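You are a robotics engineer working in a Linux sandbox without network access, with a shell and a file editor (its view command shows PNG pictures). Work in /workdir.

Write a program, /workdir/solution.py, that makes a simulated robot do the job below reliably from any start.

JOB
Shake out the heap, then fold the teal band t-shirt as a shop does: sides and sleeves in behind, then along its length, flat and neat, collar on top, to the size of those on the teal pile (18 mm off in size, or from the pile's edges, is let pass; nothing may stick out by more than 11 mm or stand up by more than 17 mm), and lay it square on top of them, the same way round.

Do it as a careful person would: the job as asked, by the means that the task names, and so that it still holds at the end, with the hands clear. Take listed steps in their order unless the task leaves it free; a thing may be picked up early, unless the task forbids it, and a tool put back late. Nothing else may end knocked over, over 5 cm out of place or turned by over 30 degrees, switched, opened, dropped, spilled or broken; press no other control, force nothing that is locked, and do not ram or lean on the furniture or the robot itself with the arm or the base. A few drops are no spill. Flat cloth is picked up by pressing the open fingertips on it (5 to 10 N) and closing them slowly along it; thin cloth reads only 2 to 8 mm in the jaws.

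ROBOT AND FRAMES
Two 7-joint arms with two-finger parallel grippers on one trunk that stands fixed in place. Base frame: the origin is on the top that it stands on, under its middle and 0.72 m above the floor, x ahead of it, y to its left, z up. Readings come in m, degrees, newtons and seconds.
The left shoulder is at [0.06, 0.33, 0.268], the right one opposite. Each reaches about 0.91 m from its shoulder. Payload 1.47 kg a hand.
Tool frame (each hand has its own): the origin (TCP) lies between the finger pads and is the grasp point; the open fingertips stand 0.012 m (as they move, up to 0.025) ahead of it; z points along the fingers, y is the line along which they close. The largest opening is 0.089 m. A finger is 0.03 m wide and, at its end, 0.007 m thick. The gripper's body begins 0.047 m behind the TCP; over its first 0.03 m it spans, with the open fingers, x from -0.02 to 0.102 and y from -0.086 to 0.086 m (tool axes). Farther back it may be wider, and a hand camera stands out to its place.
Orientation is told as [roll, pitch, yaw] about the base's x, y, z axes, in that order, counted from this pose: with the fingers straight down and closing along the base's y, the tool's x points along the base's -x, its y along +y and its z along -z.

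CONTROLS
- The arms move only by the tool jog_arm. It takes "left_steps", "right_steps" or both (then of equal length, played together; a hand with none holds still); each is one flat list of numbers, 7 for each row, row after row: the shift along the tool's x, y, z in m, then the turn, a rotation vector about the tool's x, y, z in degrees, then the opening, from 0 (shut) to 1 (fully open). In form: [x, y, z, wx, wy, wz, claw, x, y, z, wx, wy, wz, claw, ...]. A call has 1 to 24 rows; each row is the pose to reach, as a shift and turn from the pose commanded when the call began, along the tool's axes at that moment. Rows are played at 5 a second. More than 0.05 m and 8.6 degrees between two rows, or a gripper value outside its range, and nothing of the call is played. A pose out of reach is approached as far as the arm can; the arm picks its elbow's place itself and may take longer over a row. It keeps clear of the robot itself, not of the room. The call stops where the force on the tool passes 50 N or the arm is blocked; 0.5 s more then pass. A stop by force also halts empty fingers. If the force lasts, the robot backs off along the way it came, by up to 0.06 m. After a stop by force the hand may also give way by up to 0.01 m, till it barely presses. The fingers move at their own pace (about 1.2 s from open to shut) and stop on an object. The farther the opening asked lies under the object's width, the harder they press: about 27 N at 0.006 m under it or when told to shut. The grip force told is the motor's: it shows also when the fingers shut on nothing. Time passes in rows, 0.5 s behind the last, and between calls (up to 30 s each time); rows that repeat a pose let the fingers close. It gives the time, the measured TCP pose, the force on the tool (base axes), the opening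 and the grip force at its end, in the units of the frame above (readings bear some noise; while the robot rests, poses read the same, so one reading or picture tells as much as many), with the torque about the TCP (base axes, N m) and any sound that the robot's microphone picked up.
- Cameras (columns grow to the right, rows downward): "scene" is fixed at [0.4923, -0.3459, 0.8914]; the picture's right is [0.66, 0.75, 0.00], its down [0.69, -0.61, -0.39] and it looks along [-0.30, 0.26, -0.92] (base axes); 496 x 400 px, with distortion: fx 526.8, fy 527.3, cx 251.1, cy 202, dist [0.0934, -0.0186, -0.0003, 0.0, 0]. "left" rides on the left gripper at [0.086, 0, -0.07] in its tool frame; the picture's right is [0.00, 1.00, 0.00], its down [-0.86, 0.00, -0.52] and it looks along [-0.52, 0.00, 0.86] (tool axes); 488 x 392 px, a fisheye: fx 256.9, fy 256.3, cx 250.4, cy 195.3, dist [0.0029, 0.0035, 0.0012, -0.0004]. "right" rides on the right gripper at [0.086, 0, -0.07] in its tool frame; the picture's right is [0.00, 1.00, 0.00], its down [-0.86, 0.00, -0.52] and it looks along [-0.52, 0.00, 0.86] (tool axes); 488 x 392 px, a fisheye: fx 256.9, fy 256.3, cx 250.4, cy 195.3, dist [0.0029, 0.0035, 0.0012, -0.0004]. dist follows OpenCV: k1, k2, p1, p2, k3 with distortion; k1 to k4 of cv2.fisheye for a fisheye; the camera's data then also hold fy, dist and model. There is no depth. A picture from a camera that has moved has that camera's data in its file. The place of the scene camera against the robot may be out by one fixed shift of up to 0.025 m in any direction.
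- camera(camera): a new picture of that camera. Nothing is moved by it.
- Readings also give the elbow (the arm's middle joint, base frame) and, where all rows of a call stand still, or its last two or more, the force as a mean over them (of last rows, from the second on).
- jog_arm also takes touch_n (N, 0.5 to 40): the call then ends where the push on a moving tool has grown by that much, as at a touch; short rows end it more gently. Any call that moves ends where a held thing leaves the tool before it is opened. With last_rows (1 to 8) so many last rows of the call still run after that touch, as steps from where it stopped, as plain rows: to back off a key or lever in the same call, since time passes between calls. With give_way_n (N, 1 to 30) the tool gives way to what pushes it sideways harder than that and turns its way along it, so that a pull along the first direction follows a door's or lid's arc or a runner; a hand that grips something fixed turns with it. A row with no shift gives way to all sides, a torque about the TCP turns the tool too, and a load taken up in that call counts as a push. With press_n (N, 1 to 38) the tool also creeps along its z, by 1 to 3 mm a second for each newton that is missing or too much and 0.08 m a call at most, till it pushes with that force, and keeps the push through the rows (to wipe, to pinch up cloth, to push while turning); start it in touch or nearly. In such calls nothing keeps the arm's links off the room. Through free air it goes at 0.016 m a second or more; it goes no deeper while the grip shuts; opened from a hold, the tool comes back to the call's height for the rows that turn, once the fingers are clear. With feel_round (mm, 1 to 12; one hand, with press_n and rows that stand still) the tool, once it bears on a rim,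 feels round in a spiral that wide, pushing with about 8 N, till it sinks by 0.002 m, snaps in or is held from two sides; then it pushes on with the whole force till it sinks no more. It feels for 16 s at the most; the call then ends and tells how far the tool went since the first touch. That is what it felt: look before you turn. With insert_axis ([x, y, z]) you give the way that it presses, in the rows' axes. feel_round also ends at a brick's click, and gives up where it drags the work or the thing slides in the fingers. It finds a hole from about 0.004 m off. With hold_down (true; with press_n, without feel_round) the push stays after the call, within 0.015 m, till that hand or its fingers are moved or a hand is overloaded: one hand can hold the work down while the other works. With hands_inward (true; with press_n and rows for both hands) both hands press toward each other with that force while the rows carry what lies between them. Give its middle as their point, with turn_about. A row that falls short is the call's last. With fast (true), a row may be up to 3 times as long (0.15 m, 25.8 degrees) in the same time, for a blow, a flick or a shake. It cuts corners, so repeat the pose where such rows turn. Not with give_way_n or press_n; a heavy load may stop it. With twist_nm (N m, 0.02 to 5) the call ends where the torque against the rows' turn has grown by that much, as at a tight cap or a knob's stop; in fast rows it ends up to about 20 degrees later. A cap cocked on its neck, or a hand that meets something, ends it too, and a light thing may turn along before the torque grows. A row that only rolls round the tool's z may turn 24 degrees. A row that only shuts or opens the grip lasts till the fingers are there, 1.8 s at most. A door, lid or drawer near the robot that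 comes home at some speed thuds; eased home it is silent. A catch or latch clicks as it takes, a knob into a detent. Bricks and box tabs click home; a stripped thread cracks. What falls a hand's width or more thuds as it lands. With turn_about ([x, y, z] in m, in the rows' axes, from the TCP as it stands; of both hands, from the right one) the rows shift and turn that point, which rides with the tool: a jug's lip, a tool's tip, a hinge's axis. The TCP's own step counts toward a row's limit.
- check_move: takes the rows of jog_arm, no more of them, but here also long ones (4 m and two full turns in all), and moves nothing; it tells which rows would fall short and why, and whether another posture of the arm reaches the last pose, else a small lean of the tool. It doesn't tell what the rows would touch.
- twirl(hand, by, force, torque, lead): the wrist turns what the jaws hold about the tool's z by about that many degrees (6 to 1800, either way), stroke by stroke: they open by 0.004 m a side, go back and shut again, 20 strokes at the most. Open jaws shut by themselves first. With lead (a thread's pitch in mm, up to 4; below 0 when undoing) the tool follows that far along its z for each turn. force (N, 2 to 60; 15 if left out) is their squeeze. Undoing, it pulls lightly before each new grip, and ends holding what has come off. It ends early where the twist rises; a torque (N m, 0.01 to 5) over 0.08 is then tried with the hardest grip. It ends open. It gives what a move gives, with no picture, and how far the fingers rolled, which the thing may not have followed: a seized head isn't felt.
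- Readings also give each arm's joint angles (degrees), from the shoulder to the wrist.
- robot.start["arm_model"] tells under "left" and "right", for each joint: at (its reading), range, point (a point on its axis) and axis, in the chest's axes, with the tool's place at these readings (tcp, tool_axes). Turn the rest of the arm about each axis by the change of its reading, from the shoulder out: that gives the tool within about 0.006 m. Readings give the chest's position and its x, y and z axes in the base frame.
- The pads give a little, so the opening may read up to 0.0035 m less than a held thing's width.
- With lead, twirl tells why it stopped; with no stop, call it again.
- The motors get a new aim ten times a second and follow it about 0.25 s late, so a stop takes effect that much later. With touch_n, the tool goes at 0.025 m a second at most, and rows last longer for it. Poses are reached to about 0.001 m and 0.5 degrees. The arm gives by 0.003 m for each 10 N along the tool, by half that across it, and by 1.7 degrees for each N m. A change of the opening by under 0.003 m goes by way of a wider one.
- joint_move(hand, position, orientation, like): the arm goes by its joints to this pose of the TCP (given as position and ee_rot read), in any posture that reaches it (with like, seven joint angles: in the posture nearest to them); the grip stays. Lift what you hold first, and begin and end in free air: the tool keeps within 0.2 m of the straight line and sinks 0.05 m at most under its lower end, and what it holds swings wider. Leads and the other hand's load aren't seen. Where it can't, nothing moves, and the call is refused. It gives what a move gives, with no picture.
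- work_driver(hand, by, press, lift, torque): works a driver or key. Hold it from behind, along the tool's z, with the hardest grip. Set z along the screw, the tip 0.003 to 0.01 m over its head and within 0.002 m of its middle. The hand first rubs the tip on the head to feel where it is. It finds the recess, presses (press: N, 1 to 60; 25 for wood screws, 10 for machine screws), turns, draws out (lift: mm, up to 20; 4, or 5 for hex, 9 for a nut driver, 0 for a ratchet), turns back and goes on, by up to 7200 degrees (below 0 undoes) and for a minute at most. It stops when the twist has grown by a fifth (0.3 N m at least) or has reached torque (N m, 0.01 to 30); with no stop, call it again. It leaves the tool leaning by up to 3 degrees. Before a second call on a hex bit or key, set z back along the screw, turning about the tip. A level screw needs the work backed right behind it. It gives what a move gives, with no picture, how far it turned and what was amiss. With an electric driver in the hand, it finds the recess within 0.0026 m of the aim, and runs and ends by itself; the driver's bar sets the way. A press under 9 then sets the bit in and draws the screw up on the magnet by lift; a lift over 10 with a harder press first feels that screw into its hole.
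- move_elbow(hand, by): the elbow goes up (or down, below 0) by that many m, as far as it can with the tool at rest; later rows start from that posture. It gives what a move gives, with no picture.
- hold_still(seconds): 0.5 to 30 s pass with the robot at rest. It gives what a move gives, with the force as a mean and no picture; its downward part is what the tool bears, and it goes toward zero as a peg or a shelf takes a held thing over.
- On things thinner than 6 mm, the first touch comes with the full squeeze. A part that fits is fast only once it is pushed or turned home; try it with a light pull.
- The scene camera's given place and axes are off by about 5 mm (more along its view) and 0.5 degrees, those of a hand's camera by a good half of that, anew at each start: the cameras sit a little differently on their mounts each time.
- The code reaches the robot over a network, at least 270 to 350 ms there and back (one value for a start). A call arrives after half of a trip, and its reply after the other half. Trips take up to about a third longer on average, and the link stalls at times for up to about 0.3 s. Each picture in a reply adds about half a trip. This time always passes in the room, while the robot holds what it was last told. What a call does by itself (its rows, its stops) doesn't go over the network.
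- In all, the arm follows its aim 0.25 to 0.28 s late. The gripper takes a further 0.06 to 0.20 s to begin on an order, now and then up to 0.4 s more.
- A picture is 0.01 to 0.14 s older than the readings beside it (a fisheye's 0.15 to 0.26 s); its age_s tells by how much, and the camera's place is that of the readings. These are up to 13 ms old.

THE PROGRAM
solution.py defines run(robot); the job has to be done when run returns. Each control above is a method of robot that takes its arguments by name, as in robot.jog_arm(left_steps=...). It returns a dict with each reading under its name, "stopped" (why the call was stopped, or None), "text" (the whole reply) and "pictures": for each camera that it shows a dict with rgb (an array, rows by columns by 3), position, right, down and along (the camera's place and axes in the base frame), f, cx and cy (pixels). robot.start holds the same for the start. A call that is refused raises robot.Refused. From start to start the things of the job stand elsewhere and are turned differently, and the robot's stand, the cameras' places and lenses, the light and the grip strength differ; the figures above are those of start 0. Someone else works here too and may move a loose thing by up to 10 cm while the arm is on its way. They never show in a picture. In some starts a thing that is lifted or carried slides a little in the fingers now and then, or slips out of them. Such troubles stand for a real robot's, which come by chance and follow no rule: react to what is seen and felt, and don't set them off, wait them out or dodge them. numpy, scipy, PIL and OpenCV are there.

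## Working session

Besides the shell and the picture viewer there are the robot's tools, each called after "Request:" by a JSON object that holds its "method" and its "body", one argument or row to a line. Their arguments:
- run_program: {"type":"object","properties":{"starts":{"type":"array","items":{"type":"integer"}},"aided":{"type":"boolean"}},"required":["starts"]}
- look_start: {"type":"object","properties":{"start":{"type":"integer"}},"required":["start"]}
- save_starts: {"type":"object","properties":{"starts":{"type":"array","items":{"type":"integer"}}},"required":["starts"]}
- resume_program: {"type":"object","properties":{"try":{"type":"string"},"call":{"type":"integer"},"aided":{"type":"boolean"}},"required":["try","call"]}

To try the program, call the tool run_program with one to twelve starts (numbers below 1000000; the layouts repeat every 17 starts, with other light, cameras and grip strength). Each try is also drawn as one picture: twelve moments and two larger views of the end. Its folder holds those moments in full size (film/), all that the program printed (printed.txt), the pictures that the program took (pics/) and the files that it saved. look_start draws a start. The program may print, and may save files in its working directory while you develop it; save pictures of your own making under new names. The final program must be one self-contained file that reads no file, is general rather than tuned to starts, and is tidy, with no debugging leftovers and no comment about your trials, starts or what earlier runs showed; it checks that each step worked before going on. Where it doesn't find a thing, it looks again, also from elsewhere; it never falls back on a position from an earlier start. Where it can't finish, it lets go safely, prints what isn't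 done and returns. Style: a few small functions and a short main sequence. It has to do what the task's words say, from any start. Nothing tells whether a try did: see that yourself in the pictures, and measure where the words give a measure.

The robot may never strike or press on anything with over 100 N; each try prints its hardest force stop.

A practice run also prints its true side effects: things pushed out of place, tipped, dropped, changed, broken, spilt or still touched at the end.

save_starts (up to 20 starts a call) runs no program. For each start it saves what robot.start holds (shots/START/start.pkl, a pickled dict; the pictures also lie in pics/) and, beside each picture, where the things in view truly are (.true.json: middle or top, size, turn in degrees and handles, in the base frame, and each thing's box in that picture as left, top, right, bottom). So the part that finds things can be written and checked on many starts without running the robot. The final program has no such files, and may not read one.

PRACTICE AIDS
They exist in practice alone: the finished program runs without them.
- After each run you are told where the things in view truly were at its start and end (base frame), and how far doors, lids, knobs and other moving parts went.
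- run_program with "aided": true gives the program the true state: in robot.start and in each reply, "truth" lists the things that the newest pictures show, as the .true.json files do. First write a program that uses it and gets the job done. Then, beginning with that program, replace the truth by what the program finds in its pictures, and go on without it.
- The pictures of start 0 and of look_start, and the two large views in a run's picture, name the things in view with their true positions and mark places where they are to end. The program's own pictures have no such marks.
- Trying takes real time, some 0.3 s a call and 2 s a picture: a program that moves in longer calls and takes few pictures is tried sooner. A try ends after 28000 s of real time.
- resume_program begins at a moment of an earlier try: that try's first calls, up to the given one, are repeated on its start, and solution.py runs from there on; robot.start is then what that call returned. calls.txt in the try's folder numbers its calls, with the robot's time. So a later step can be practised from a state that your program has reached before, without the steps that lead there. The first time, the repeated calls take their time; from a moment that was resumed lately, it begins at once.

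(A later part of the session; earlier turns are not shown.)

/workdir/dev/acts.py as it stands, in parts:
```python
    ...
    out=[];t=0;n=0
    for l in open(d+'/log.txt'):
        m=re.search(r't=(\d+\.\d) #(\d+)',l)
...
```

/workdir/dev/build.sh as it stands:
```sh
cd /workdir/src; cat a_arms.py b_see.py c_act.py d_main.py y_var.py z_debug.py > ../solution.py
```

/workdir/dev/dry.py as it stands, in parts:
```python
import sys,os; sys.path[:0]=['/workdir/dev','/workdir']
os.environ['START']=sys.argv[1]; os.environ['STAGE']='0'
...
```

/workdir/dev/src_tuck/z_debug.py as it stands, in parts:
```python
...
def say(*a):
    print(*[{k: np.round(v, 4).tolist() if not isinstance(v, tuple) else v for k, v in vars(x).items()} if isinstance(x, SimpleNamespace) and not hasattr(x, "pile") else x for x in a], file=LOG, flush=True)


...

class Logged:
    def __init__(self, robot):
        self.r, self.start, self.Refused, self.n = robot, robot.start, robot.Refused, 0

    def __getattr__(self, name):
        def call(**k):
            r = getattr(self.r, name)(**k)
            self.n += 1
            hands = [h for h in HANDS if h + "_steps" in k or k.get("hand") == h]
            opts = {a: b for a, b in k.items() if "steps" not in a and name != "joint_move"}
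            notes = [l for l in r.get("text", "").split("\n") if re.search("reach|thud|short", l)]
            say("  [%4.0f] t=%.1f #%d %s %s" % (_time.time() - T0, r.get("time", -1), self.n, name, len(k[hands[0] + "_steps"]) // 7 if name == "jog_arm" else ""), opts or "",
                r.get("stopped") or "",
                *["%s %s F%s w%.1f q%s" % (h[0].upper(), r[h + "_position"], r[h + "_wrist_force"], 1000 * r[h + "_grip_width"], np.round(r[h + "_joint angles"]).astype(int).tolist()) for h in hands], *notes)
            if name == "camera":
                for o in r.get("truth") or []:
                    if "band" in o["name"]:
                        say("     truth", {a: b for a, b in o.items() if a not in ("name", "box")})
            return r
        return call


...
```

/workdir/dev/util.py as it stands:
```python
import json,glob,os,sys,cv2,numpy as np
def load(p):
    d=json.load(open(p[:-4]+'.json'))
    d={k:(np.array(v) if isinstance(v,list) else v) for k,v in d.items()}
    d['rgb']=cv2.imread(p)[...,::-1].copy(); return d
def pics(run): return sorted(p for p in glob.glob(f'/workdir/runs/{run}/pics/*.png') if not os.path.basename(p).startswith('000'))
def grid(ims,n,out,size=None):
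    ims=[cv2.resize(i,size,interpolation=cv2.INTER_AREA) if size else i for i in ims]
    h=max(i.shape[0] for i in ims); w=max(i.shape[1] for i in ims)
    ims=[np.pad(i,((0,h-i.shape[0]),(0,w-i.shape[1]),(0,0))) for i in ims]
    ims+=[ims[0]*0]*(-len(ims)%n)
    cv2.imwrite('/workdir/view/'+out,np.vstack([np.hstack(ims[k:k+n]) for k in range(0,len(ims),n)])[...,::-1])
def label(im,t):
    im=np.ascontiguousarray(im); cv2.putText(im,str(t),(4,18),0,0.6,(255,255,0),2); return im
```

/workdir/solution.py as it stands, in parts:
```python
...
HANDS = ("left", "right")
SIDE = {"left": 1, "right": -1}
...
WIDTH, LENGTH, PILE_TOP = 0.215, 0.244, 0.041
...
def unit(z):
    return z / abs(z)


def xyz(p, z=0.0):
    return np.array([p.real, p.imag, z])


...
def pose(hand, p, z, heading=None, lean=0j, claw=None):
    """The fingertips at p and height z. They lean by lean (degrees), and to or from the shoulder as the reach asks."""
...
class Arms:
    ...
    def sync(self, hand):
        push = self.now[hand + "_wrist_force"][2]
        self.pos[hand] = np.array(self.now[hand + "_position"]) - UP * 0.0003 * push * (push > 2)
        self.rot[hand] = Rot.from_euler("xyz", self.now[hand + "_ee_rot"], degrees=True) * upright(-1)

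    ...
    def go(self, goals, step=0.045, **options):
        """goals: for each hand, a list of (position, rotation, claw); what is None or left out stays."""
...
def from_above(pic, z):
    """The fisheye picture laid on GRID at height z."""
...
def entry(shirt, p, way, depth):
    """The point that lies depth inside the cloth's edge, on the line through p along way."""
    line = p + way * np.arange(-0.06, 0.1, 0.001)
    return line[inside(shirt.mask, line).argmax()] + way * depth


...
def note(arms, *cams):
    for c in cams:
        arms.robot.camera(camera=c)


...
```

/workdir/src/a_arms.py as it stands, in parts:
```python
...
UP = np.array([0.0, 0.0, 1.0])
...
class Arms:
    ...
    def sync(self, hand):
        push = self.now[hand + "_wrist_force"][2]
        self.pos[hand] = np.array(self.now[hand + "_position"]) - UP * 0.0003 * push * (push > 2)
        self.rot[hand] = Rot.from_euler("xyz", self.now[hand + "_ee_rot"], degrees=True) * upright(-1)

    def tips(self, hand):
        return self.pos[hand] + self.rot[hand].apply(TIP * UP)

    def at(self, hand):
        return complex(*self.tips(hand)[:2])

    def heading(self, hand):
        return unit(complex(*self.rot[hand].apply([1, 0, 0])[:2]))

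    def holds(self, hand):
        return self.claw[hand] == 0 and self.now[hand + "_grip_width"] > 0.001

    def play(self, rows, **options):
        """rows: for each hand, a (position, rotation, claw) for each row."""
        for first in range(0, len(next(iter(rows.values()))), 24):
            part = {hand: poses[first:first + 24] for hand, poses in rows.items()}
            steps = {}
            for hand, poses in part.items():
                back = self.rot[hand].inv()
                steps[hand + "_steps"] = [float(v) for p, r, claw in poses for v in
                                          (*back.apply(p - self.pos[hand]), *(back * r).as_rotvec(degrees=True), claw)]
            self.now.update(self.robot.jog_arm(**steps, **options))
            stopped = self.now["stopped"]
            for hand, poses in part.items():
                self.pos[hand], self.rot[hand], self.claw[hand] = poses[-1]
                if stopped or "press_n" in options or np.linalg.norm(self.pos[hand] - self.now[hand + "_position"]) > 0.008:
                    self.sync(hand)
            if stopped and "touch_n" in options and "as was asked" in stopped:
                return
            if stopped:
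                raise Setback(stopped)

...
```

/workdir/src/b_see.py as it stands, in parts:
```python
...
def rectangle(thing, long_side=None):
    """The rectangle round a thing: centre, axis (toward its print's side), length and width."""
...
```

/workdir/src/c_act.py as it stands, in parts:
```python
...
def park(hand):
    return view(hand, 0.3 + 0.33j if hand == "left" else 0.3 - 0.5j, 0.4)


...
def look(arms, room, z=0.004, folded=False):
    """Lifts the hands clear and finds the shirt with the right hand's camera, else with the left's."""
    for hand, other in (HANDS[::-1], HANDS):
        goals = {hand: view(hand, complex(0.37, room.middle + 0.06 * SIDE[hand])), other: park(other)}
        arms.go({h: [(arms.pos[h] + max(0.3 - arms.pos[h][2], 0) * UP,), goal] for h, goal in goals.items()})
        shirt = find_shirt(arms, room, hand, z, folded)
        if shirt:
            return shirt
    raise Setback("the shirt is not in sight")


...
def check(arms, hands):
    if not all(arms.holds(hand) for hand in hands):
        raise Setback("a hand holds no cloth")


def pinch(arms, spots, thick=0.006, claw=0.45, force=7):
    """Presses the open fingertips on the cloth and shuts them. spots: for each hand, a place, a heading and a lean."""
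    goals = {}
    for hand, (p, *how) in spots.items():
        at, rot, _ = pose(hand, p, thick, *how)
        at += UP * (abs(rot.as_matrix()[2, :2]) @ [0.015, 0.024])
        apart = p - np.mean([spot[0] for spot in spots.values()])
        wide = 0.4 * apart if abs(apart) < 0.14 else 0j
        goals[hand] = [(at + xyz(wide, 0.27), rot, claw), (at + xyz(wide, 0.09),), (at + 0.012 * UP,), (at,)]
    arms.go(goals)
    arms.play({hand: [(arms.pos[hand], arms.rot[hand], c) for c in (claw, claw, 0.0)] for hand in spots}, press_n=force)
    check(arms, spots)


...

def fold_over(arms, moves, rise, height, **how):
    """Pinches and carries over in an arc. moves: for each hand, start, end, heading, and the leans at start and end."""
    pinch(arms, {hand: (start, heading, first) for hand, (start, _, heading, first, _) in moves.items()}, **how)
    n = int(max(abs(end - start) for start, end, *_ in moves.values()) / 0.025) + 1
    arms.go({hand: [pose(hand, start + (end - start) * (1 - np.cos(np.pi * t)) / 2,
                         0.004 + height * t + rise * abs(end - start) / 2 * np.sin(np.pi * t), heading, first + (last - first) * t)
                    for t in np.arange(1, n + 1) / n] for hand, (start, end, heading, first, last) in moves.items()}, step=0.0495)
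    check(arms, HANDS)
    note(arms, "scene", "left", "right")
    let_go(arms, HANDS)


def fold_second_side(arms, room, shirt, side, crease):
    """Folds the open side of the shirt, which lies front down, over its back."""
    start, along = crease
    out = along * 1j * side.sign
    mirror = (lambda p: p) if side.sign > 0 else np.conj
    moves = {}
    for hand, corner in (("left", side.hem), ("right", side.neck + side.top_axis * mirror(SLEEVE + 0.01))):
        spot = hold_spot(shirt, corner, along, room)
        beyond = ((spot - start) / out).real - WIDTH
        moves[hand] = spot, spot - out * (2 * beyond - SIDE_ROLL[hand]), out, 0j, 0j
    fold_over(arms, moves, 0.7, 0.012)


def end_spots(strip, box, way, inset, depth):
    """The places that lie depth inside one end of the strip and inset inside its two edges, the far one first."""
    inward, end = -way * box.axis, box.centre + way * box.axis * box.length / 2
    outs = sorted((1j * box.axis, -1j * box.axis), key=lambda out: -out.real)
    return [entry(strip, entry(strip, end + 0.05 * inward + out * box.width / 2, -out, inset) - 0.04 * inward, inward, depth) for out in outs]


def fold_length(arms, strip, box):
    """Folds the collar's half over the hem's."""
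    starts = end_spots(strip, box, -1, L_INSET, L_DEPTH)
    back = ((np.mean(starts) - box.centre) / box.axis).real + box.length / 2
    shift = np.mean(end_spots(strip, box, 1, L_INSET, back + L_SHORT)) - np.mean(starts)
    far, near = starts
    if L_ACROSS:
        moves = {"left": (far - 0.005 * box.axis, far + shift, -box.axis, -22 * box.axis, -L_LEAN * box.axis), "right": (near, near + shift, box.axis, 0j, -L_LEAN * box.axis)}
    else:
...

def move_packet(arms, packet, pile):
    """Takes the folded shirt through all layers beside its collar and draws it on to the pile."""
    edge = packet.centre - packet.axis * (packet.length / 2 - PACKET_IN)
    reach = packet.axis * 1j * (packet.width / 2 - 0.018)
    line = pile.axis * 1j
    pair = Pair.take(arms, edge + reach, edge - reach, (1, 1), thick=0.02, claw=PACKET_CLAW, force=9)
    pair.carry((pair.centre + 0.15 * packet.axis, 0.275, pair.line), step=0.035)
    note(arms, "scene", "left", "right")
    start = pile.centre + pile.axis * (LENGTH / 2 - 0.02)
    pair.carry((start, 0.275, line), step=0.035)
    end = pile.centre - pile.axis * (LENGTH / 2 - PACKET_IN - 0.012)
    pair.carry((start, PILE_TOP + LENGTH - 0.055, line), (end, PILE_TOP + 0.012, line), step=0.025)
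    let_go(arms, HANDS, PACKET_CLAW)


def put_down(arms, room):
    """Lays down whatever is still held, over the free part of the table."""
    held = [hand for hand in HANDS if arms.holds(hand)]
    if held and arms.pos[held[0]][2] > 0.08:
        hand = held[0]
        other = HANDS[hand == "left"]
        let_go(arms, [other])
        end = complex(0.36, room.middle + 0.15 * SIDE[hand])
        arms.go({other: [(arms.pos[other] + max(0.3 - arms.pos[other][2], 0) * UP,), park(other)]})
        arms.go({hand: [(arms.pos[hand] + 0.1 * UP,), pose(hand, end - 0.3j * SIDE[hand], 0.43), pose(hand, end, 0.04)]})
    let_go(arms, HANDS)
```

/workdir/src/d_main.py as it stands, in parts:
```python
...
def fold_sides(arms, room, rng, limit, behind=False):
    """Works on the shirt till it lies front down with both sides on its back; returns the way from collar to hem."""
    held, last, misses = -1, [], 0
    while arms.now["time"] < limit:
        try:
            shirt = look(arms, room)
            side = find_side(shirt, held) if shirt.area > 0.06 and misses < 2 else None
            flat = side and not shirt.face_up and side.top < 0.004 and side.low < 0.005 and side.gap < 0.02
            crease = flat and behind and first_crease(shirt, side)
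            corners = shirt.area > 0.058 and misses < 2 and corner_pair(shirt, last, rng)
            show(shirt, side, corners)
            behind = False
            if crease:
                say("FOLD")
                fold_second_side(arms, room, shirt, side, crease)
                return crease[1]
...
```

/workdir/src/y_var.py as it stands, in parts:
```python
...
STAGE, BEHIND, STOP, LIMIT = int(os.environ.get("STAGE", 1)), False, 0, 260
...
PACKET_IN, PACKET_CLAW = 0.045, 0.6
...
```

View /workdir/view/a.png

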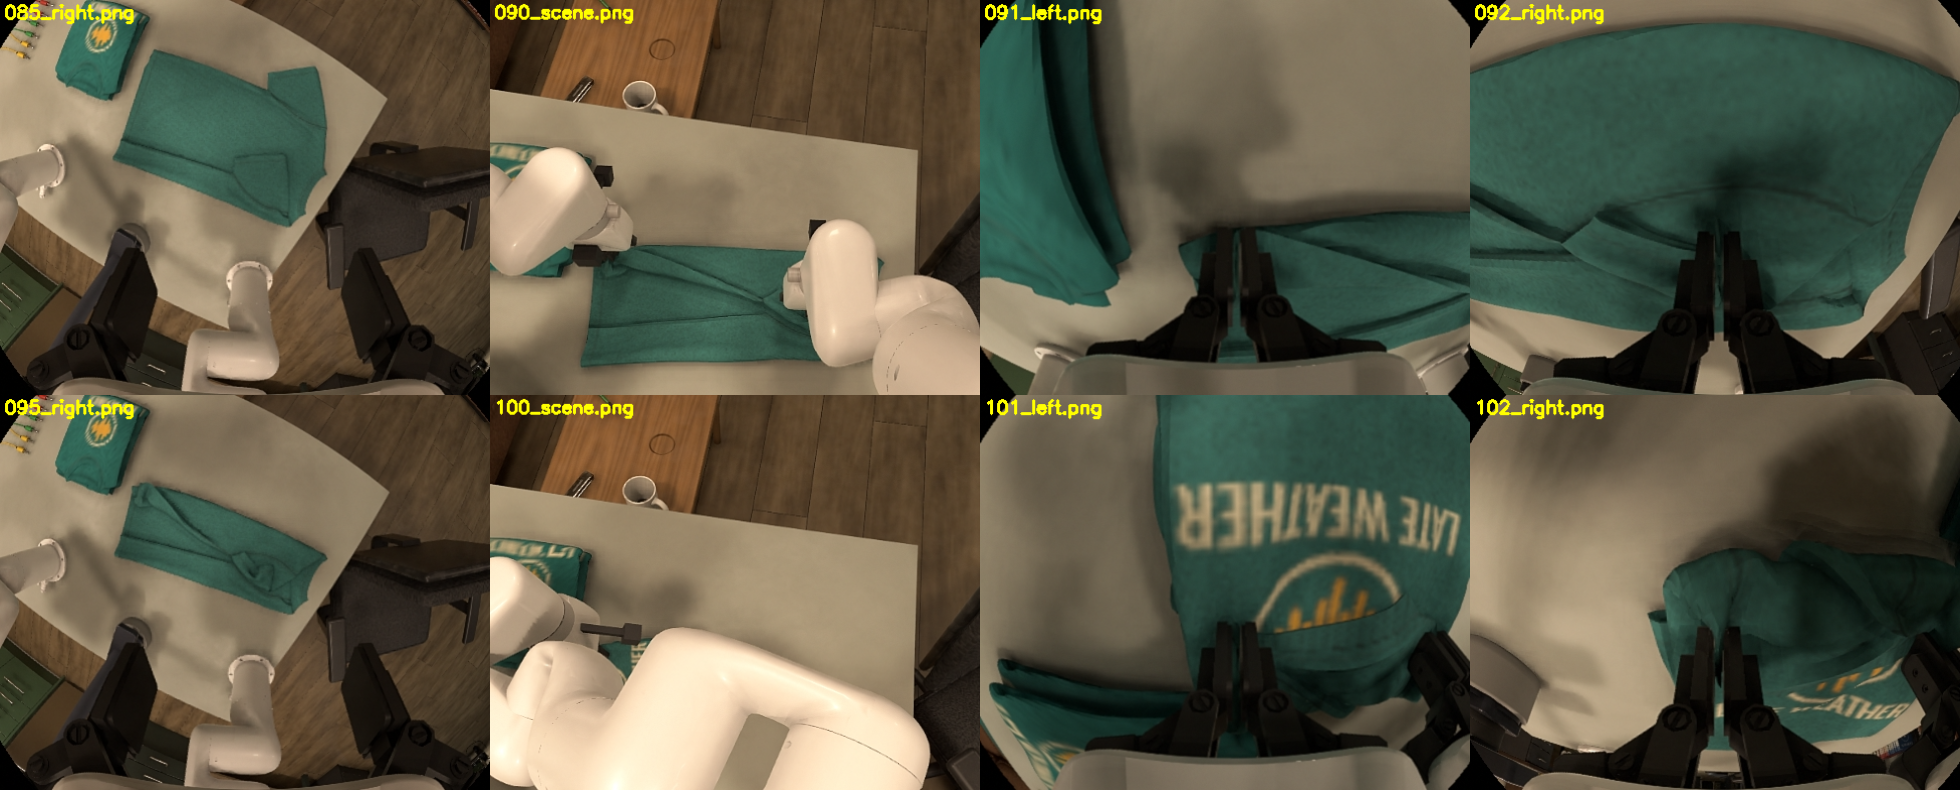

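```bash
cd /workdir; python - <<'E'
import re
s=open('src/c_act.py').read()
a=s.index('def fold_over'); b=s.index('def move_packet')
s=s[:a]+'''def fold_over(arms, moves, rise, height, **how):
    """Pinches an edge and carries it over in an arc. moves: for each hand, start, end, heading and the lean at the end."""
    pinch(arms, {hand: (start, heading) for hand, (start, _, heading, _) in moves.items()}, **how)
    note(arms, *NOTE1)
    n = int(max(abs(end - start) for start, end, *_ in moves.values()) / 0.025) + 1
    arms.go({hand: [pose(hand, start + (end - start) * (1 - np.cos(np.pi * t)) / 2,
                         0.004 + height * t + rise * abs(end - start) / 2 * np.sin(np.pi * t), heading, lean * t * unit(start - end))
                    for t in np.arange(1, n + 1) / n] for hand, (start, end, heading, lean) in moves.items()}, step=0.0495)
    check(arms, HANDS)
    note(arms, *NOTE2)
    arms.go({hand: [(None, None, R_CLAW), (arms.pos[hand] + xyz(IRON * unit(end - start), IRON_UP),), (arms.pos[hand] + xyz(IRON * unit(end - start), 0.05),)]
             for hand, (start, end, *_) in moves.items()}, step=0.02)


def fold_second_side(arms, room, shirt, side, crease):
    """Folds the open side of the shirt, which lies front down, over its back."""
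    start, along = crease
    out = along * 1j * side.sign
    mirror = (lambda p: p) if side.sign > 0 else np.conj
    moves = {}
    for hand, near in (("left", side.hem - 0.02 * along), ("right", side.neck + side.top_axis * mirror(S_SLEEVE))):
        spot = entry(shirt, near, -out, S_DEPTH[hand])
        beyond = ((spot - start) / out).real - WIDTH
        moves[hand] = spot, spot - out * (2 * beyond - SIDE_ROLL[hand]), -SIDE[hand] * along, S_LEAN
    fold_over(arms, moves, 0.7, 0.008)


def end_spots(strip, box, way, inset, depth):
    """The places that lie depth inside one end of the strip and inset inside its two edges, the far one first."""
    inward, end = -way * box.axis, box.centre + way * box.axis * box.length / 2
    outs = sorted((1j * box.axis, -1j * box.axis), key=lambda out: -out.real)
    return [entry(strip, entry(strip, end + 0.05 * inward + out * box.width / 2, -out, inset) - 0.04 * inward, inward, depth) for out in outs]


def fold_length(arms, strip, box):
    """Folds the collar's half over the hem's."""
    starts = end_spots(strip, box, -1, L_INSET, L_DEPTH)
    back = ((np.mean(starts) - box.centre) / box.axis).real + box.length / 2
    shift = np.mean(end_spots(strip, box, 1, L_INSET, back + L_SHORT)) - np.mean(starts)
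    moves = {hand: (p, p + shift, -1j * box.axis, L_LEAN[hand]) for hand, p in zip(HANDS, starts)}
    fold_over(arms, moves, 0.8, 0.016, thick=0.012, claw=L_CLAW, force=8)
    arms.go({"left": [(arms.pos["left"] + [0.03, 0.03, 0.03],)], "right": [(arms.pos["right"] + [0, -0.02, 0.03],)]})
    arms.go({"left": [(arms.pos["left"] + [0.03, 0.05, 0.05],)], "right": [pose("right", 0.3 - 0.1j, 0.15)]})


'''+s[b:]
open('src/c_act.py','w').write(s)
s=open('src/y_var.py').read()
s=re.sub(r'STAGE, BEHIND.*?PACKET_IN','''STAGE, BEHIND, STOP, LIMIT = int(os.environ.get("STAGE", 1)), True, 2, 260
NOTE1, NOTE2 = ("left", "right"), ("scene",)
R_CLAW, IRON, IRON_UP = 0.4, 0.035, 0.004
SIDE_ROLL = {"left": 0.02, "right": 0.03}
S_SLEEVE, S_DEPTH, S_LEAN = 0.15 + 0.25j, {"left": 0.008, "right": 0.012}, 25
L_INSET, L_DEPTH, L_SHORT, L_LEAN, L_CLAW = 0.02, 0.006, 0.03, {"left": 25, "right": 5}, 0.45
PACKET_IN''',s,flags=re.S,count=1)
open('src/y_var.py','w').write(s)
E
sh dev/build.sh; cat src/y_var.py | head -12; sed -n 60,66p runs/011_start1/calls.txt
cat > dev/last.py <<'E'
import sys; sys.path[:0]=['/workdir/dev','/workdir']
from util import *
import solution as S
d=sorted(glob.glob('/workdir/runs/*'))[-1] if len(sys.argv)<3 else '/workdir/runs/'+sys.argv[2]
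ps=pics(os.path.basename(d))[-int(sys.argv[1]):]; ims=[]
for p in ps:
    pic=load(p); im=pic['rgb']
    if 'scene' not in p and pic['position'][2]>0.3: im=cv2.resize(S.from_above(pic,0.01)[130:370,205:505],(490,392),interpolation=cv2.INTER_CUBIC)
    ims.append(label((255*(im/255.)**0.75).astype('u1'),os.path.basename(p)))
grid(ims,min(4,len(ims)),'a.png',(490,395))
for l in open(d+'/log.txt'):
    if not l.startswith(('ROOM','     truth')) and 'camera' not in l: print(__import__('re').sub(r' q\[.*?\]|\{.(press|fast).*?\}|^  \[.*?\] ','',l.rstrip())[:230])
E
```

```text
import os, re
_S = int(re.findall(r"start(\d+)", os.getcwd())[-1]) if "start" in os.getcwd() else int(os.environ.get("START", 0))
STAGE, BEHIND, STOP, LIMIT = int(os.environ.get("STAGE", 1)), True, 2, 260
NOTE1, NOTE2 = ("left", "right"), ("scene",)
R_CLAW, IRON, IRON_UP = 0.4, 0.035, 0.004
SIDE_ROLL = {"left": 0.02, "right": 0.03}
S_SLEEVE, S_DEPTH, S_LEAN = 0.15 + 0.25j, {"left": 0.008, "right": 0.012}, 25
L_INSET, L_DEPTH, L_SHORT, L_LEAN, L_CLAW = 0.02, 0.006, 0.03, {"left": 25, "right": 5}, 0.45
PACKET_IN, PACKET_CLAW = 0.045, 0.6
_LAY = {0:(.54,-.43,.367+.267j,93),1:(.645,-.37,.412+.301j,95),2:(.595,-.43,.372+.262j,76),4:(.6,-.53,.358+.209j,105),5:(.64,-.38,.417+.356j,111),7:(.69,-.43,.455+.29j,80),8:(.64,-.37,.441+.349j,82),9:(.74,-.37,.54+.341j,106),10:(.74,-.42,.544+.263j,107),12:(.605,-.43,.345+.251j,99),13:(.74,-.37,.541+.345j,107),14:(.74,-.37,.557+.3j,97),15:(.74,-.38,.536+.32j,111),16:(.545,-.48,.319+.206j,75)}
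60 150.8 s jog_arm
61 152.6 s jog_arm
62 157.2 s jog_arm
63 157.5 s camera
64 162.4 s jog_arm
65 164.6 s jog_arm
66 167.7 s jog_arm
```

Request:
{"method": "resume_program", "body": {
  "try": "011_start1",
  "call": 62,
  "aided": true
}}

```text
start 1: the program ran to its end; ended at 179 s after 11 calls; force stops 0; side effects: none; picture: runs/012_start1/film.png
truly, at the start (base frame, m): teal band t-shirt middle [0.527, -0.137, 0.035], its own corners (two of the hem, then the upper outer ends) [[0.448, -0.117, 0.002], [0.527, -0.113, 0.001], [0.523, -0.237, 0.001], [0.482, -0.053, 0.003]], the middle of its top edge [0.607, -0.206, 0.002], 17% lying open
truly, at the end (base frame, m): teal band t-shirt middle [0.312, -0.113, 0.007], its own corners (two of the hem, then the upper outer ends) [[0.238, 0.131, 0.008], [0.314, 0.134, 0.01], [0.308, -0.218, 0.033], [0.373, -0.235, 0.006]], the middle of its top edge [0.334, -0.332, 0.002], 55% lying open; folded teal t-shirt middle [0.412, 0.301, 0.031], turned 95.0 degrees; folded teal t-shirt middle [0.411, 0.294, 0.01], turned 93.0 degrees
truly, parts that move: office chair seat turns from 0 (shut) to 90 (open) degrees: 0 at the start, 0 to 0 on the way, 0 at the end
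```

```bash
cd /workdir; head -3 runs/012_start1/log.txt | cut -c1-100; python dev/last.py 4
```

```text
ROOM namespace(far=0.645, right=-0.37, pile=namespace(centre=(0.412+0.301j), axis=np.complex128(0.99
  [ 191] t=158.5 #1 jog_arm 2   L [0.2952, 0.3294, 0.425] F[0.2, -0.2, -0.5] w88.9 q[-1, -52, 1, 127
  [ 194] t=-1.0 #2 camera  {'camera': 'right'} 
t=158.5 #1 jog_arm 2   L [0.2952, 0.3294, 0.425] F[0.2, -0.2, -0.5] w88.9 R [0.3654, -0.1547, 0.504] F[-0.7, 0.3, 0.0] w88.7
SEEN area 0.145 up False {'cost': 0.0035, 'neck': (0.3478-0.3407j), 'top_axis': (-0.1281+0.9918j), 'hem': (0.4609+0.1692j), 'low_axis': (-0.152+0.9884j), 'sign': -1, 'axis': (-0.1292+0.9916j), 'out': (0.9916+0.1292j), 'top': 0.002
FOLD
t=164.5 #3 jog_arm 19   L [0.4581, 0.1503, 0.0323] F[0.8, 1.0, 0.7] w39.8 R [0.5756, -0.16, 0.0324] F[-0.6, -0.4, 0.5] w39.8
t=167.0 #4 jog_arm 3   L [0.4587, 0.15, 0.0274] F[-1.6, -0.1, 7.6] w3.0 R [0.577, -0.1599, 0.0269] F[-1.7, -0.4, 6.7] w2.4
t=171.0 #7 jog_arm 10   L [0.3482, 0.1349, 0.0327] F[-0.2, -0.2, -0.6] w2.9 R [0.3298, -0.1914, 0.0336] F[-0.1, 1.3, 0.5] w2.4
t=174.1 #9 jog_arm 6   L [0.3146, 0.1302, 0.0841] F[-0.6, -0.3, 0.7] w36.1 R [0.2948, -0.196, 0.0826] F[0.7, -0.2, 0.2] w35.1
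t=178.2 #10 jog_arm 16   L [0.2939, 0.3297, 0.4214] F[-0.8, 0.3, -1.3] w88.7 R [0.3642, -0.1558, 0.5022] F[-0.3, 0.8, 0.2] w88.8
```

View /workdir/view/a.png

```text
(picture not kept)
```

```bash
cd /workdir; python - <<'E'
import re
s=open('src/y_var.py').read()
s=s.replace('0.4, 0.035, 0.004','0.4, 0.012, 0.012').replace('0.15 + 0.25j','0.127 + 0.262j').replace('NOTE1, NOTE2 = ("left", "right"), ("scene",)','NOTE1, NOTE2 = ("right",), ("left", "right")')
open('src/y_var.py','w').write(s)
s=open('src/d_main.py').read()
s=s.replace('''        look(arms, room)
        return
''','''        widths(look(arms, room, 0.007))
        return
''')
open('src/d_main.py','w').write(s)
s=open('src/z_debug.py').read()
s=s.replace('''class Logged''','''def widths(strip):
    box = rectangle(strip, 1j)
    local = (strip.edge - box.centre) / box.axis
    say("WIDTHS", box, [round(1000 * np.ptp(local.imag[abs(local.real - u * box.length) < 0.01])) for u in np.linspace(-0.42, 0.45, 7)])


class Logged''')
open('src/z_debug.py','w').write(s)
E
sh dev/build.sh
```

```text
(no output)
```

Request:
{"method": "resume_program", "body": {
  "try": "011_start1",
  "call": 62,
  "aided": true
}}

```text
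start 1: the program ran to its end; ended at 178 s after 11 calls; force stops 0; side effects: none; picture: runs/013_start1/film.png
truly, at the start (base frame, m): teal band t-shirt middle [0.527, -0.137, 0.035], its own corners (two of the hem, then the upper outer ends) [[0.448, -0.117, 0.002], [0.527, -0.113, 0.001], [0.523, -0.237, 0.001], [0.482, -0.053, 0.003]], the middle of its top edge [0.607, -0.206, 0.002], 17% lying open
truly, at the end (base frame, m): teal band t-shirt middle [0.337, -0.11, 0.007], its own corners (two of the hem, then the upper outer ends) [[0.252, 0.133, 0.008], [0.346, 0.136, 0.009], [0.337, -0.23, 0.017], [0.399, -0.232, 0.006]], the middle of its top edge [0.362, -0.328, 0.002], 56% lying open; folded teal t-shirt middle [0.412, 0.301, 0.031], turned 95.0 degrees; folded teal t-shirt middle [0.411, 0.294, 0.01], turned 93.0 degrees
```

```bash
cd /workdir; python dev/last.py 4; grep truth runs/013_start1/log.txt | tail -1
```

```text
t=158.4 #1 jog_arm 2   L [0.2953, 0.3301, 0.4245] F[0.2, -0.2, -0.5] w88.9 R [0.3654, -0.1547, 0.504] F[-0.7, 0.3, 0.0] w88.7
SEEN area 0.145 up False {'cost': 0.0035, 'neck': (0.3477-0.3407j), 'top_axis': (-0.1281+0.9918j), 'hem': (0.4632+0.1677j), 'low_axis': (-0.1274+0.9918j), 'sign': -1, 'axis': (-0.124+0.9923j), 'out': (0.9923+0.124j), 'top': 0.002,
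FOLD
t=163.8 #3 jog_arm 19   L [0.4574, 0.1484, 0.0315] F[0.8, 1.0, 0.7] w39.8 R [0.5938, -0.1816, 0.032] F[-0.6, -0.4, 0.5] w39.8
t=166.3 #4 jog_arm 3   L [0.4586, 0.1478, 0.0274] F[-1.3, 0.4, 7.7] w2.9 R [0.5948, -0.1815, 0.0269] F[-2.1, -0.9, 7.0] w2.5
t=169.9 #6 jog_arm 11   L [0.3491, 0.1332, 0.0329] F[-0.3, -0.1, -0.5] w2.9 R [0.3198, -0.216, 0.0356] F[0.2, -0.3, 1.6] w2.5
t=173.2 #9 jog_arm 4   L [0.3379, 0.1324, 0.0832] F[0.0, -0.5, -0.3] w35.8 R [0.3086, -0.2174, 0.0845] F[-0.2, 0.3, 0.4] w35.0
t=177.4 #10 jog_arm 16   L [0.2955, 0.3295, 0.4223] F[0.4, 0.4, 0.4] w88.7 R [0.3648, -0.1537, 0.5027] F[0.6, -0.1, 0.4] w88.9
WIDTHS {'centre': (0.334-0.088j), 'axis': (-0.1305+0.9914j), 'length': 0.4841, 'width': 0.2181} [217, 220, 216, 216, 214, 212, 207]
     truth {'centre': [0.337, -0.11, 0.007], 'corners': [[0.26, -0.331, 0.011], [0.466, -0.294, 0.009], [0.396, 0.158, 0.003], [0.195, 0.132, 0.01]], 'top_z': 0.031, 'own_corners': [[0.252, 0.133, 0.008], [0.346, 0.136, 0.009], [0.337, -0.23, 0.017], [0.399, -0.232, 0.006]], 'lies_open': 0.56, 'neck': [0.362, -0.328, 0.002]}
```

View /workdir/view/a.png

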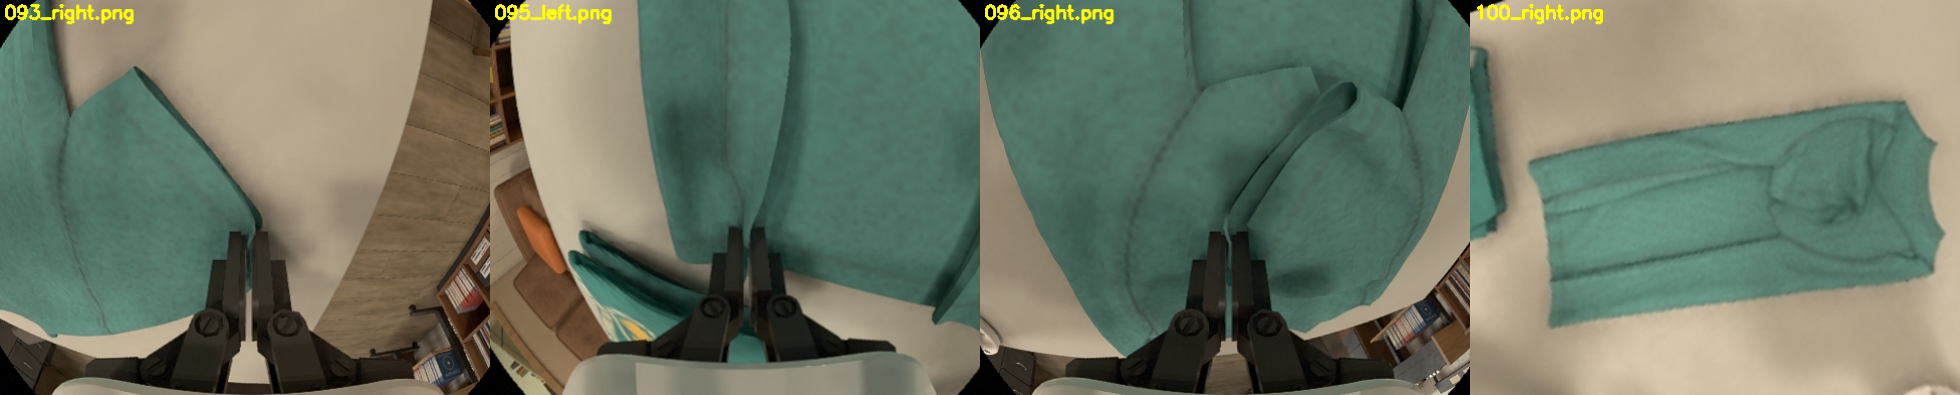

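```bash
cd /workdir; sed -i 's/os.environ.get("STAGE", 1)), True, 2,/os.environ.get("STAGE", 2)), True, 3,/; s/NOTE1, NOTE2 = ("right",), ("left", "right")/NOTE1, NOTE2 = ("right",), ("left", "right")/; s/0.02, 0.006, 0.03, {/0.02, 0.006, 0.015, {/' src/y_var.py; sh dev/build.sh; tail -3 runs/013_start1/calls.txt
```

```text
71 173.2 s jog_arm
72 177.4 s jog_arm
73 177.8 s camera
```

Request:
{"method": "resume_program", "body": {
  "try": "013_start1",
  "call": 72,
  "aided": true
}}

```text
start 1: the program ran to its end; ended at 190 s after 8 calls; force stops 0; side effects: none; picture: runs/014_start1/film.png
truly, at the start (base frame, m): teal band t-shirt middle [0.527, -0.137, 0.035], its own corners (two of the hem, then the upper outer ends) [[0.448, -0.117, 0.002], [0.527, -0.113, 0.001], [0.523, -0.237, 0.001], [0.482, -0.053, 0.003]], the middle of its top edge [0.607, -0.206, 0.002], 17% lying open
truly, at the end (base frame, m): teal band t-shirt middle [0.337, -0.11, 0.007], its own corners (two of the hem, then the upper outer ends) [[0.252, 0.133, 0.008], [0.346, 0.136, 0.009], [0.337, -0.23, 0.017], [0.399, -0.232, 0.006]], the middle of its top edge [0.362, -0.328, 0.002], 56% lying open
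```

```bash
cd /workdir; python dev/last.py 4; grep truth runs/014_start1/log.txt | tail -1
```

```text
t=178.8 #1 jog_arm 2   L [0.2963, 0.3293, 0.4243] F[0.3, -0.3, 0.9] w88.9 R [0.3646, -0.155, 0.5035] F[0.2, -0.1, 0.2] w88.7
STRIP {'centre': (0.3339-0.0882j), 'axis': (-0.1305+0.9914j), 'length': 0.4839, 'width': 0.2181}
t=183.2 #3 jog_arm 23   L [0.4693, -0.2395, 0.3154] F[0.0, -0.3, -1.6] w39.8 R [0.25, -0.317, 0.32] F[1.0, 0.4, 0.3] w39.7 left hand out of reach, approached as far as the arm can: row 14 (row 14: the arm is stretched; short by 0.
t=185.5 #4 jog_arm 3   L [0.4697, -0.2404, 0.3073] F[0.3, 0.0, 0.7] w0.0 R [0.2493, -0.3165, 0.3101] F[-1.1, -0.2, -0.3] w0.0
SETBACK a hand holds no cloth
t=187.4 #5 jog_arm 2   L [0.4674, -0.2377, 0.3213] F[1.4, 0.0, 0.4] w36.4 R [0.2528, -0.3163, 0.3495] F[-0.1, 0.7, -0.4] w36.3 left hand out of reach, approached as far as the arm can: row 2 (row 2: the arm is stretched; short by 
t=188.6 #6 jog_arm 16   L [0.4663, -0.2377, 0.3229] F[-0.4, 0.0, -0.4] w36.4 R [0.252, -0.3154, 0.3828] F[-0.3, 0.7, -0.2] w36.3 left hand out of reach, approached as far as the arm can: row 1 (row 1: the arm is stretched; short b
     truth {'centre': [0.337, -0.11, 0.007], 'corners': [[0.26, -0.331, 0.011], [0.466, -0.294, 0.009], [0.396, 0.158, 0.003], [0.195, 0.132, 0.01]], 'top_z': 0.031, 'own_corners': [[0.252, 0.133, 0.008], [0.346, 0.136, 0.009], [0.337, -0.23, 0.017], [0.399, -0.232, 0.006]], 'lies_open': 0.56, 'neck': [0.362, -0.328, 0.002]}
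```

View /workdir/view/a.png

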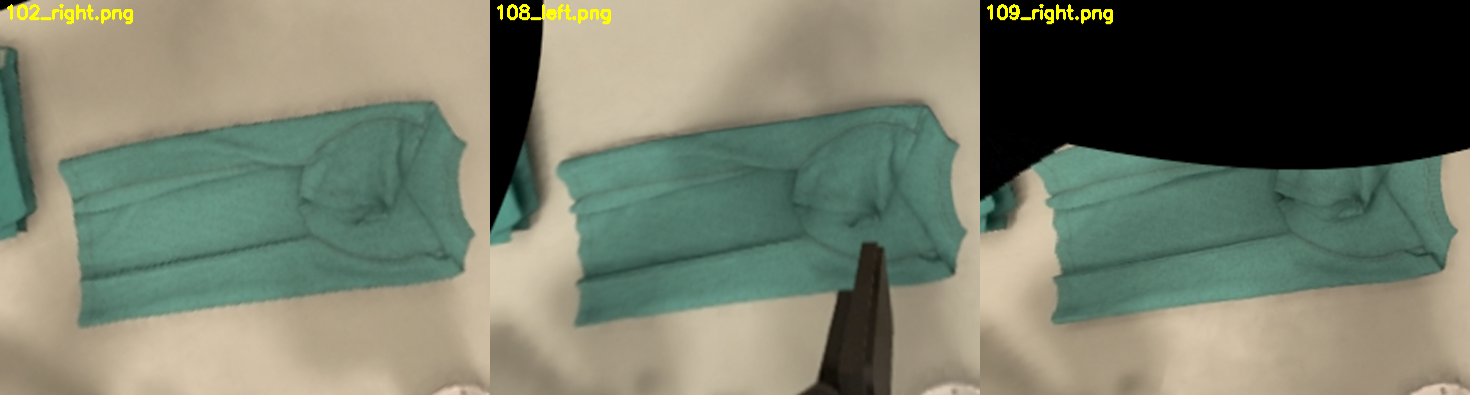

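```bash
cd /workdir; python - <<'E'
s=open('src/c_act.py').read()
s=s.replace("goals[hand] = [(at + xyz(wide, 0.27), rot, claw), (at + xyz(wide, 0.09),), (at + 0.012 * UP,), (at,)]",
"goals[hand] = [pose(hand, p + wide, z, *how, claw=claw) for z in (0.27, 0.1)] + [(at + 0.012 * UP, rot), (at,)]")
s=s.replace("[(arms.pos[h] + max(0.3 - arms.pos[h][2], 0) * UP,), goal]","[arms.raised(h), goal]")
s=s.replace("[(arms.pos[other] + max(0.3 - arms.pos[other][2], 0) * UP,), park(other)]","[arms.raised(other), park(other)]")
open('src/c_act.py','w').write(s)
s=open('src/a_arms.py').read()
s=s.replace('''    def holds(self''','''    def raised(self, hand, z=0.27):
        return pose(hand, self.at(hand), z, self.heading(hand)) if self.tips(hand)[2] < z else ()

    def holds(self''')
s=s.replace('''                if stopped or "press_n" in options or np.linalg.norm(self.pos[hand] - self.now[hand + "_position"]) > 0.008:
                    self.sync(hand)
''','''                short = np.linalg.norm(self.pos[hand] - self.now[hand + "_position"])
                if stopped or "press_n" in options or short > 0.008:
                    self.sync(hand)
                if short > 0.03 and not options:
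                    stopped = stopped or f"the {hand} hand fell short"
''')
open('src/a_arms.py','w').write(s)
E
sh dev/build.sh;  for s in 1 16; do echo == $s; sed -i 's/, True, 3,/, False, 3,/' src/y_var.py; sh dev/build.sh; timeout 500 python dev/dry.py $s 2>&1 | head -20; done
```

```text
== 1
SHAKE call 3 t 5
CORNERS call 27 t 66
SIDE call 37 t 91
FOLD call 47 t 115
STRIP call 52 t 130
  !! arms close call 53 row 20 -0.004 [ 0.45 -0.3   0.05] [ 0.28 -0.31  0.05]
  !! arms close call 53 row 21 -0.004 [ 0.45 -0.3   0.04] [ 0.28 -0.31  0.04]
  !! arms close call 54 row 0 -0.004 [ 0.45 -0.3   0.04] [ 0.28 -0.31  0.04]
  !! arms close call 54 row 2 -0.004 [ 0.45 -0.3   0.04] [ 0.28 -0.31  0.04]
  !! arms close call 55 row 0 -0.001 [ 0.45 -0.3   0.06] [ 0.28 -0.3   0.06]
  !! arms close call 55 row 2 0.014 [ 0.45 -0.27  0.12] [ 0.27 -0.28  0.12]
  !! arms close call 55 row 4 0.016 [ 0.45 -0.22  0.17] [ 0.27 -0.22  0.17]
  !! arms close call 55 row 6 0.016 [ 0.45 -0.15  0.2 ] [ 0.27 -0.15  0.2 ]
  !! arms close call 55 row 8 0.017 [ 0.45 -0.07  0.2 ] [ 0.27 -0.08  0.21]
  !! arms close call 55 row 10 0.018 [0.45 0.   0.19] [ 0.27 -0.    0.19]
  !! arms close call 55 row 12 0.019 [0.45 0.07 0.15] [0.27 0.06 0.15]
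  !! arms close call 55 row 14 0.02 [0.45 0.11 0.1 ] [0.27 0.1  0.1 ]
PACKET call 59 t 149
time 148.75
== 16
SHAKE call 3 t 5
CORNERS call 27 t 67
SIDE call 37 t 93
FOLD call 47 t 117
STRIP call 52 t 131
  !! arms close call 53 row 22 0.001 [ 0.41 -0.41  0.06] [ 0.25 -0.42  0.05]
  !! arms close call 53 row 23 0.001 [ 0.41 -0.41  0.05] [ 0.25 -0.42  0.04]
  !! arms close call 54 row 0 0.001 [ 0.41 -0.41  0.05] [ 0.25 -0.42  0.04]
  !! arms close call 54 row 2 0.001 [ 0.41 -0.41  0.05] [ 0.25 -0.42  0.04]
  !! arms close call 55 row 0 0.002 [ 0.41 -0.41  0.05] [ 0.25 -0.42  0.06]
  !! arms close call 55 row 2 0.002 [ 0.41 -0.38  0.11] [ 0.25 -0.39  0.12]
  !! arms close call 55 row 4 0.009 [ 0.42 -0.34  0.16] [ 0.24 -0.35  0.16]
  !! arms close call 55 row 6 0.015 [ 0.42 -0.28  0.19] [ 0.24 -0.28  0.19]
  !! arms close call 55 row 8 0.016 [ 0.42 -0.2   0.21] [ 0.24 -0.21  0.21]
  !! arms close call 55 row 10 0.017 [ 0.42 -0.13  0.2 ] [ 0.24 -0.14  0.2 ]
  !! arms close call 55 row 12 0.017 [ 0.42 -0.07  0.17] [ 0.24 -0.07  0.17]
  !! arms close call 55 row 14 0.018 [ 0.42 -0.02  0.13] [ 0.24 -0.02  0.13]
  !! arms close call 55 row 16 0.019 [0.42 0.01 0.07] [0.24 0.   0.07]
  !! arms close call 55 row 17 0.02 [0.42 0.01 0.04] [0.24 0.01 0.04]
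  !! arms close call 56 row 0 0.02 [0.42 0.01 0.04] [0.24 0.01 0.04]
```

Request:
{"method": "resume_program", "body": {
  "try": "013_start1",
  "call": 72,
  "aided": true
}}

```text
start 1: the program ran to its end; ended at 203 s after 13 calls; force stops 0; side effects: none; picture: runs/015_start1/film.png
truly, at the start (base frame, m): teal band t-shirt middle [0.527, -0.137, 0.035], its own corners (two of the hem, then the upper outer ends) [[0.448, -0.117, 0.002], [0.527, -0.113, 0.001], [0.523, -0.237, 0.001], [0.482, -0.053, 0.003]], the middle of its top edge [0.607, -0.206, 0.002], 17% lying open
truly, at the end (base frame, m): teal band t-shirt middle [0.316, 0.027, 0.014], its own corners (two of the hem, then the upper outer ends) [[0.254, 0.123, 0.006], [0.35, 0.129, 0.008], [0.408, 0.015, 0.011], [0.205, -0.01, 0.005]], the middle of its top edge [0.294, 0.155, 0.002], 29% lying open; folded teal t-shirt middle [0.412, 0.301, 0.031], turned 95.0 degrees; folded teal t-shirt middle [0.411, 0.294, 0.01], turned 93.0 degrees
truly, parts that move: office chair seat turns from 0 (shut) to 90 (open) degrees: 0 at the start, 0 to 0 on the way, 0 at the end
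```

```bash
cd /workdir; python dev/last.py 4; grep truth runs/015_start1/log.txt | tail -1
```

```text
t=178.8 #1 jog_arm 2   L [0.2963, 0.3293, 0.4243] F[0.3, -0.3, 0.9] w88.9 R [0.3646, -0.155, 0.5035] F[0.2, -0.1, 0.2] w88.7
STRIP {'centre': (0.3338-0.0884j), 'axis': (-0.1305+0.9914j), 'length': 0.4851, 'width': 0.2183}
t=184.8 #3 jog_arm 22   L [0.4469, -0.2911, 0.0402] F[0.0, -0.2, -1.0] w39.8 R [0.2767, -0.3217, 0.0374] F[1.0, 0.4, 0.4] w39.7
t=187.6 #4 jog_arm 3   L [0.4494, -0.2949, 0.0289] F[-0.4, 1.6, 7.4] w2.3 R [0.2768, -0.3214, 0.0292] F[-0.5, 2.2, 7.5] w3.3
t=192.7 #6 jog_arm 18   L [0.3894, 0.1464, 0.041] F[0.2, 0.6, 0.9] w2.3 R [0.2136, 0.1123, 0.0433] F[0.0, -0.4, 1.1] w2.8
t=196.0 #9 jog_arm 4   L [0.3883, 0.1589, 0.09] F[-0.9, 0.1, 0.5] w36.2 R [0.2111, 0.1232, 0.0923] F[-0.5, -0.3, 0.1] w35.0
t=197.2 #10 jog_arm 2   L [0.4176, 0.1881, 0.1196] F[-0.4, 0.6, -0.5] w36.2 R [0.212, 0.1033, 0.1225] F[0.2, 0.4, -0.2] w35.0
t=199.3 #11 jog_arm 6   L [0.4476, 0.2383, 0.1715] F[0.4, -0.2, -0.2] w36.2 R [0.2979, -0.0998, 0.1724] F[1.6, -0.1, 0.0] w35.0
t=202.3 #12 jog_arm 10   L [0.2958, 0.3282, 0.4226] F[-0.8, -0.4, -0.8] w88.8 R [0.3653, -0.1537, 0.5024] F[0.6, 0.1, 0.3] w88.9
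PACKET {'centre': (0.3113+0.0439j), 'axis': (0.165-0.9863j), 'length': 0.252, 'width': 0.2334}
     truth {'centre': [0.316, 0.027, 0.014], 'corners': [[0.223, -0.086, 0.019], [0.442, -0.058, 0.014], [0.399, 0.155, 0.024], [0.194, 0.122, 0.003]], 'top_z': 0.039, 'own_corners': [[0.254, 0.123, 0.006], [0.35, 0.129, 0.008], [0.408, 0.015, 0.011], [0.205, -0.01, 0.005]], 'lies_open': 0.29, 'neck': [0.294, 0.155, 0.002]}
```

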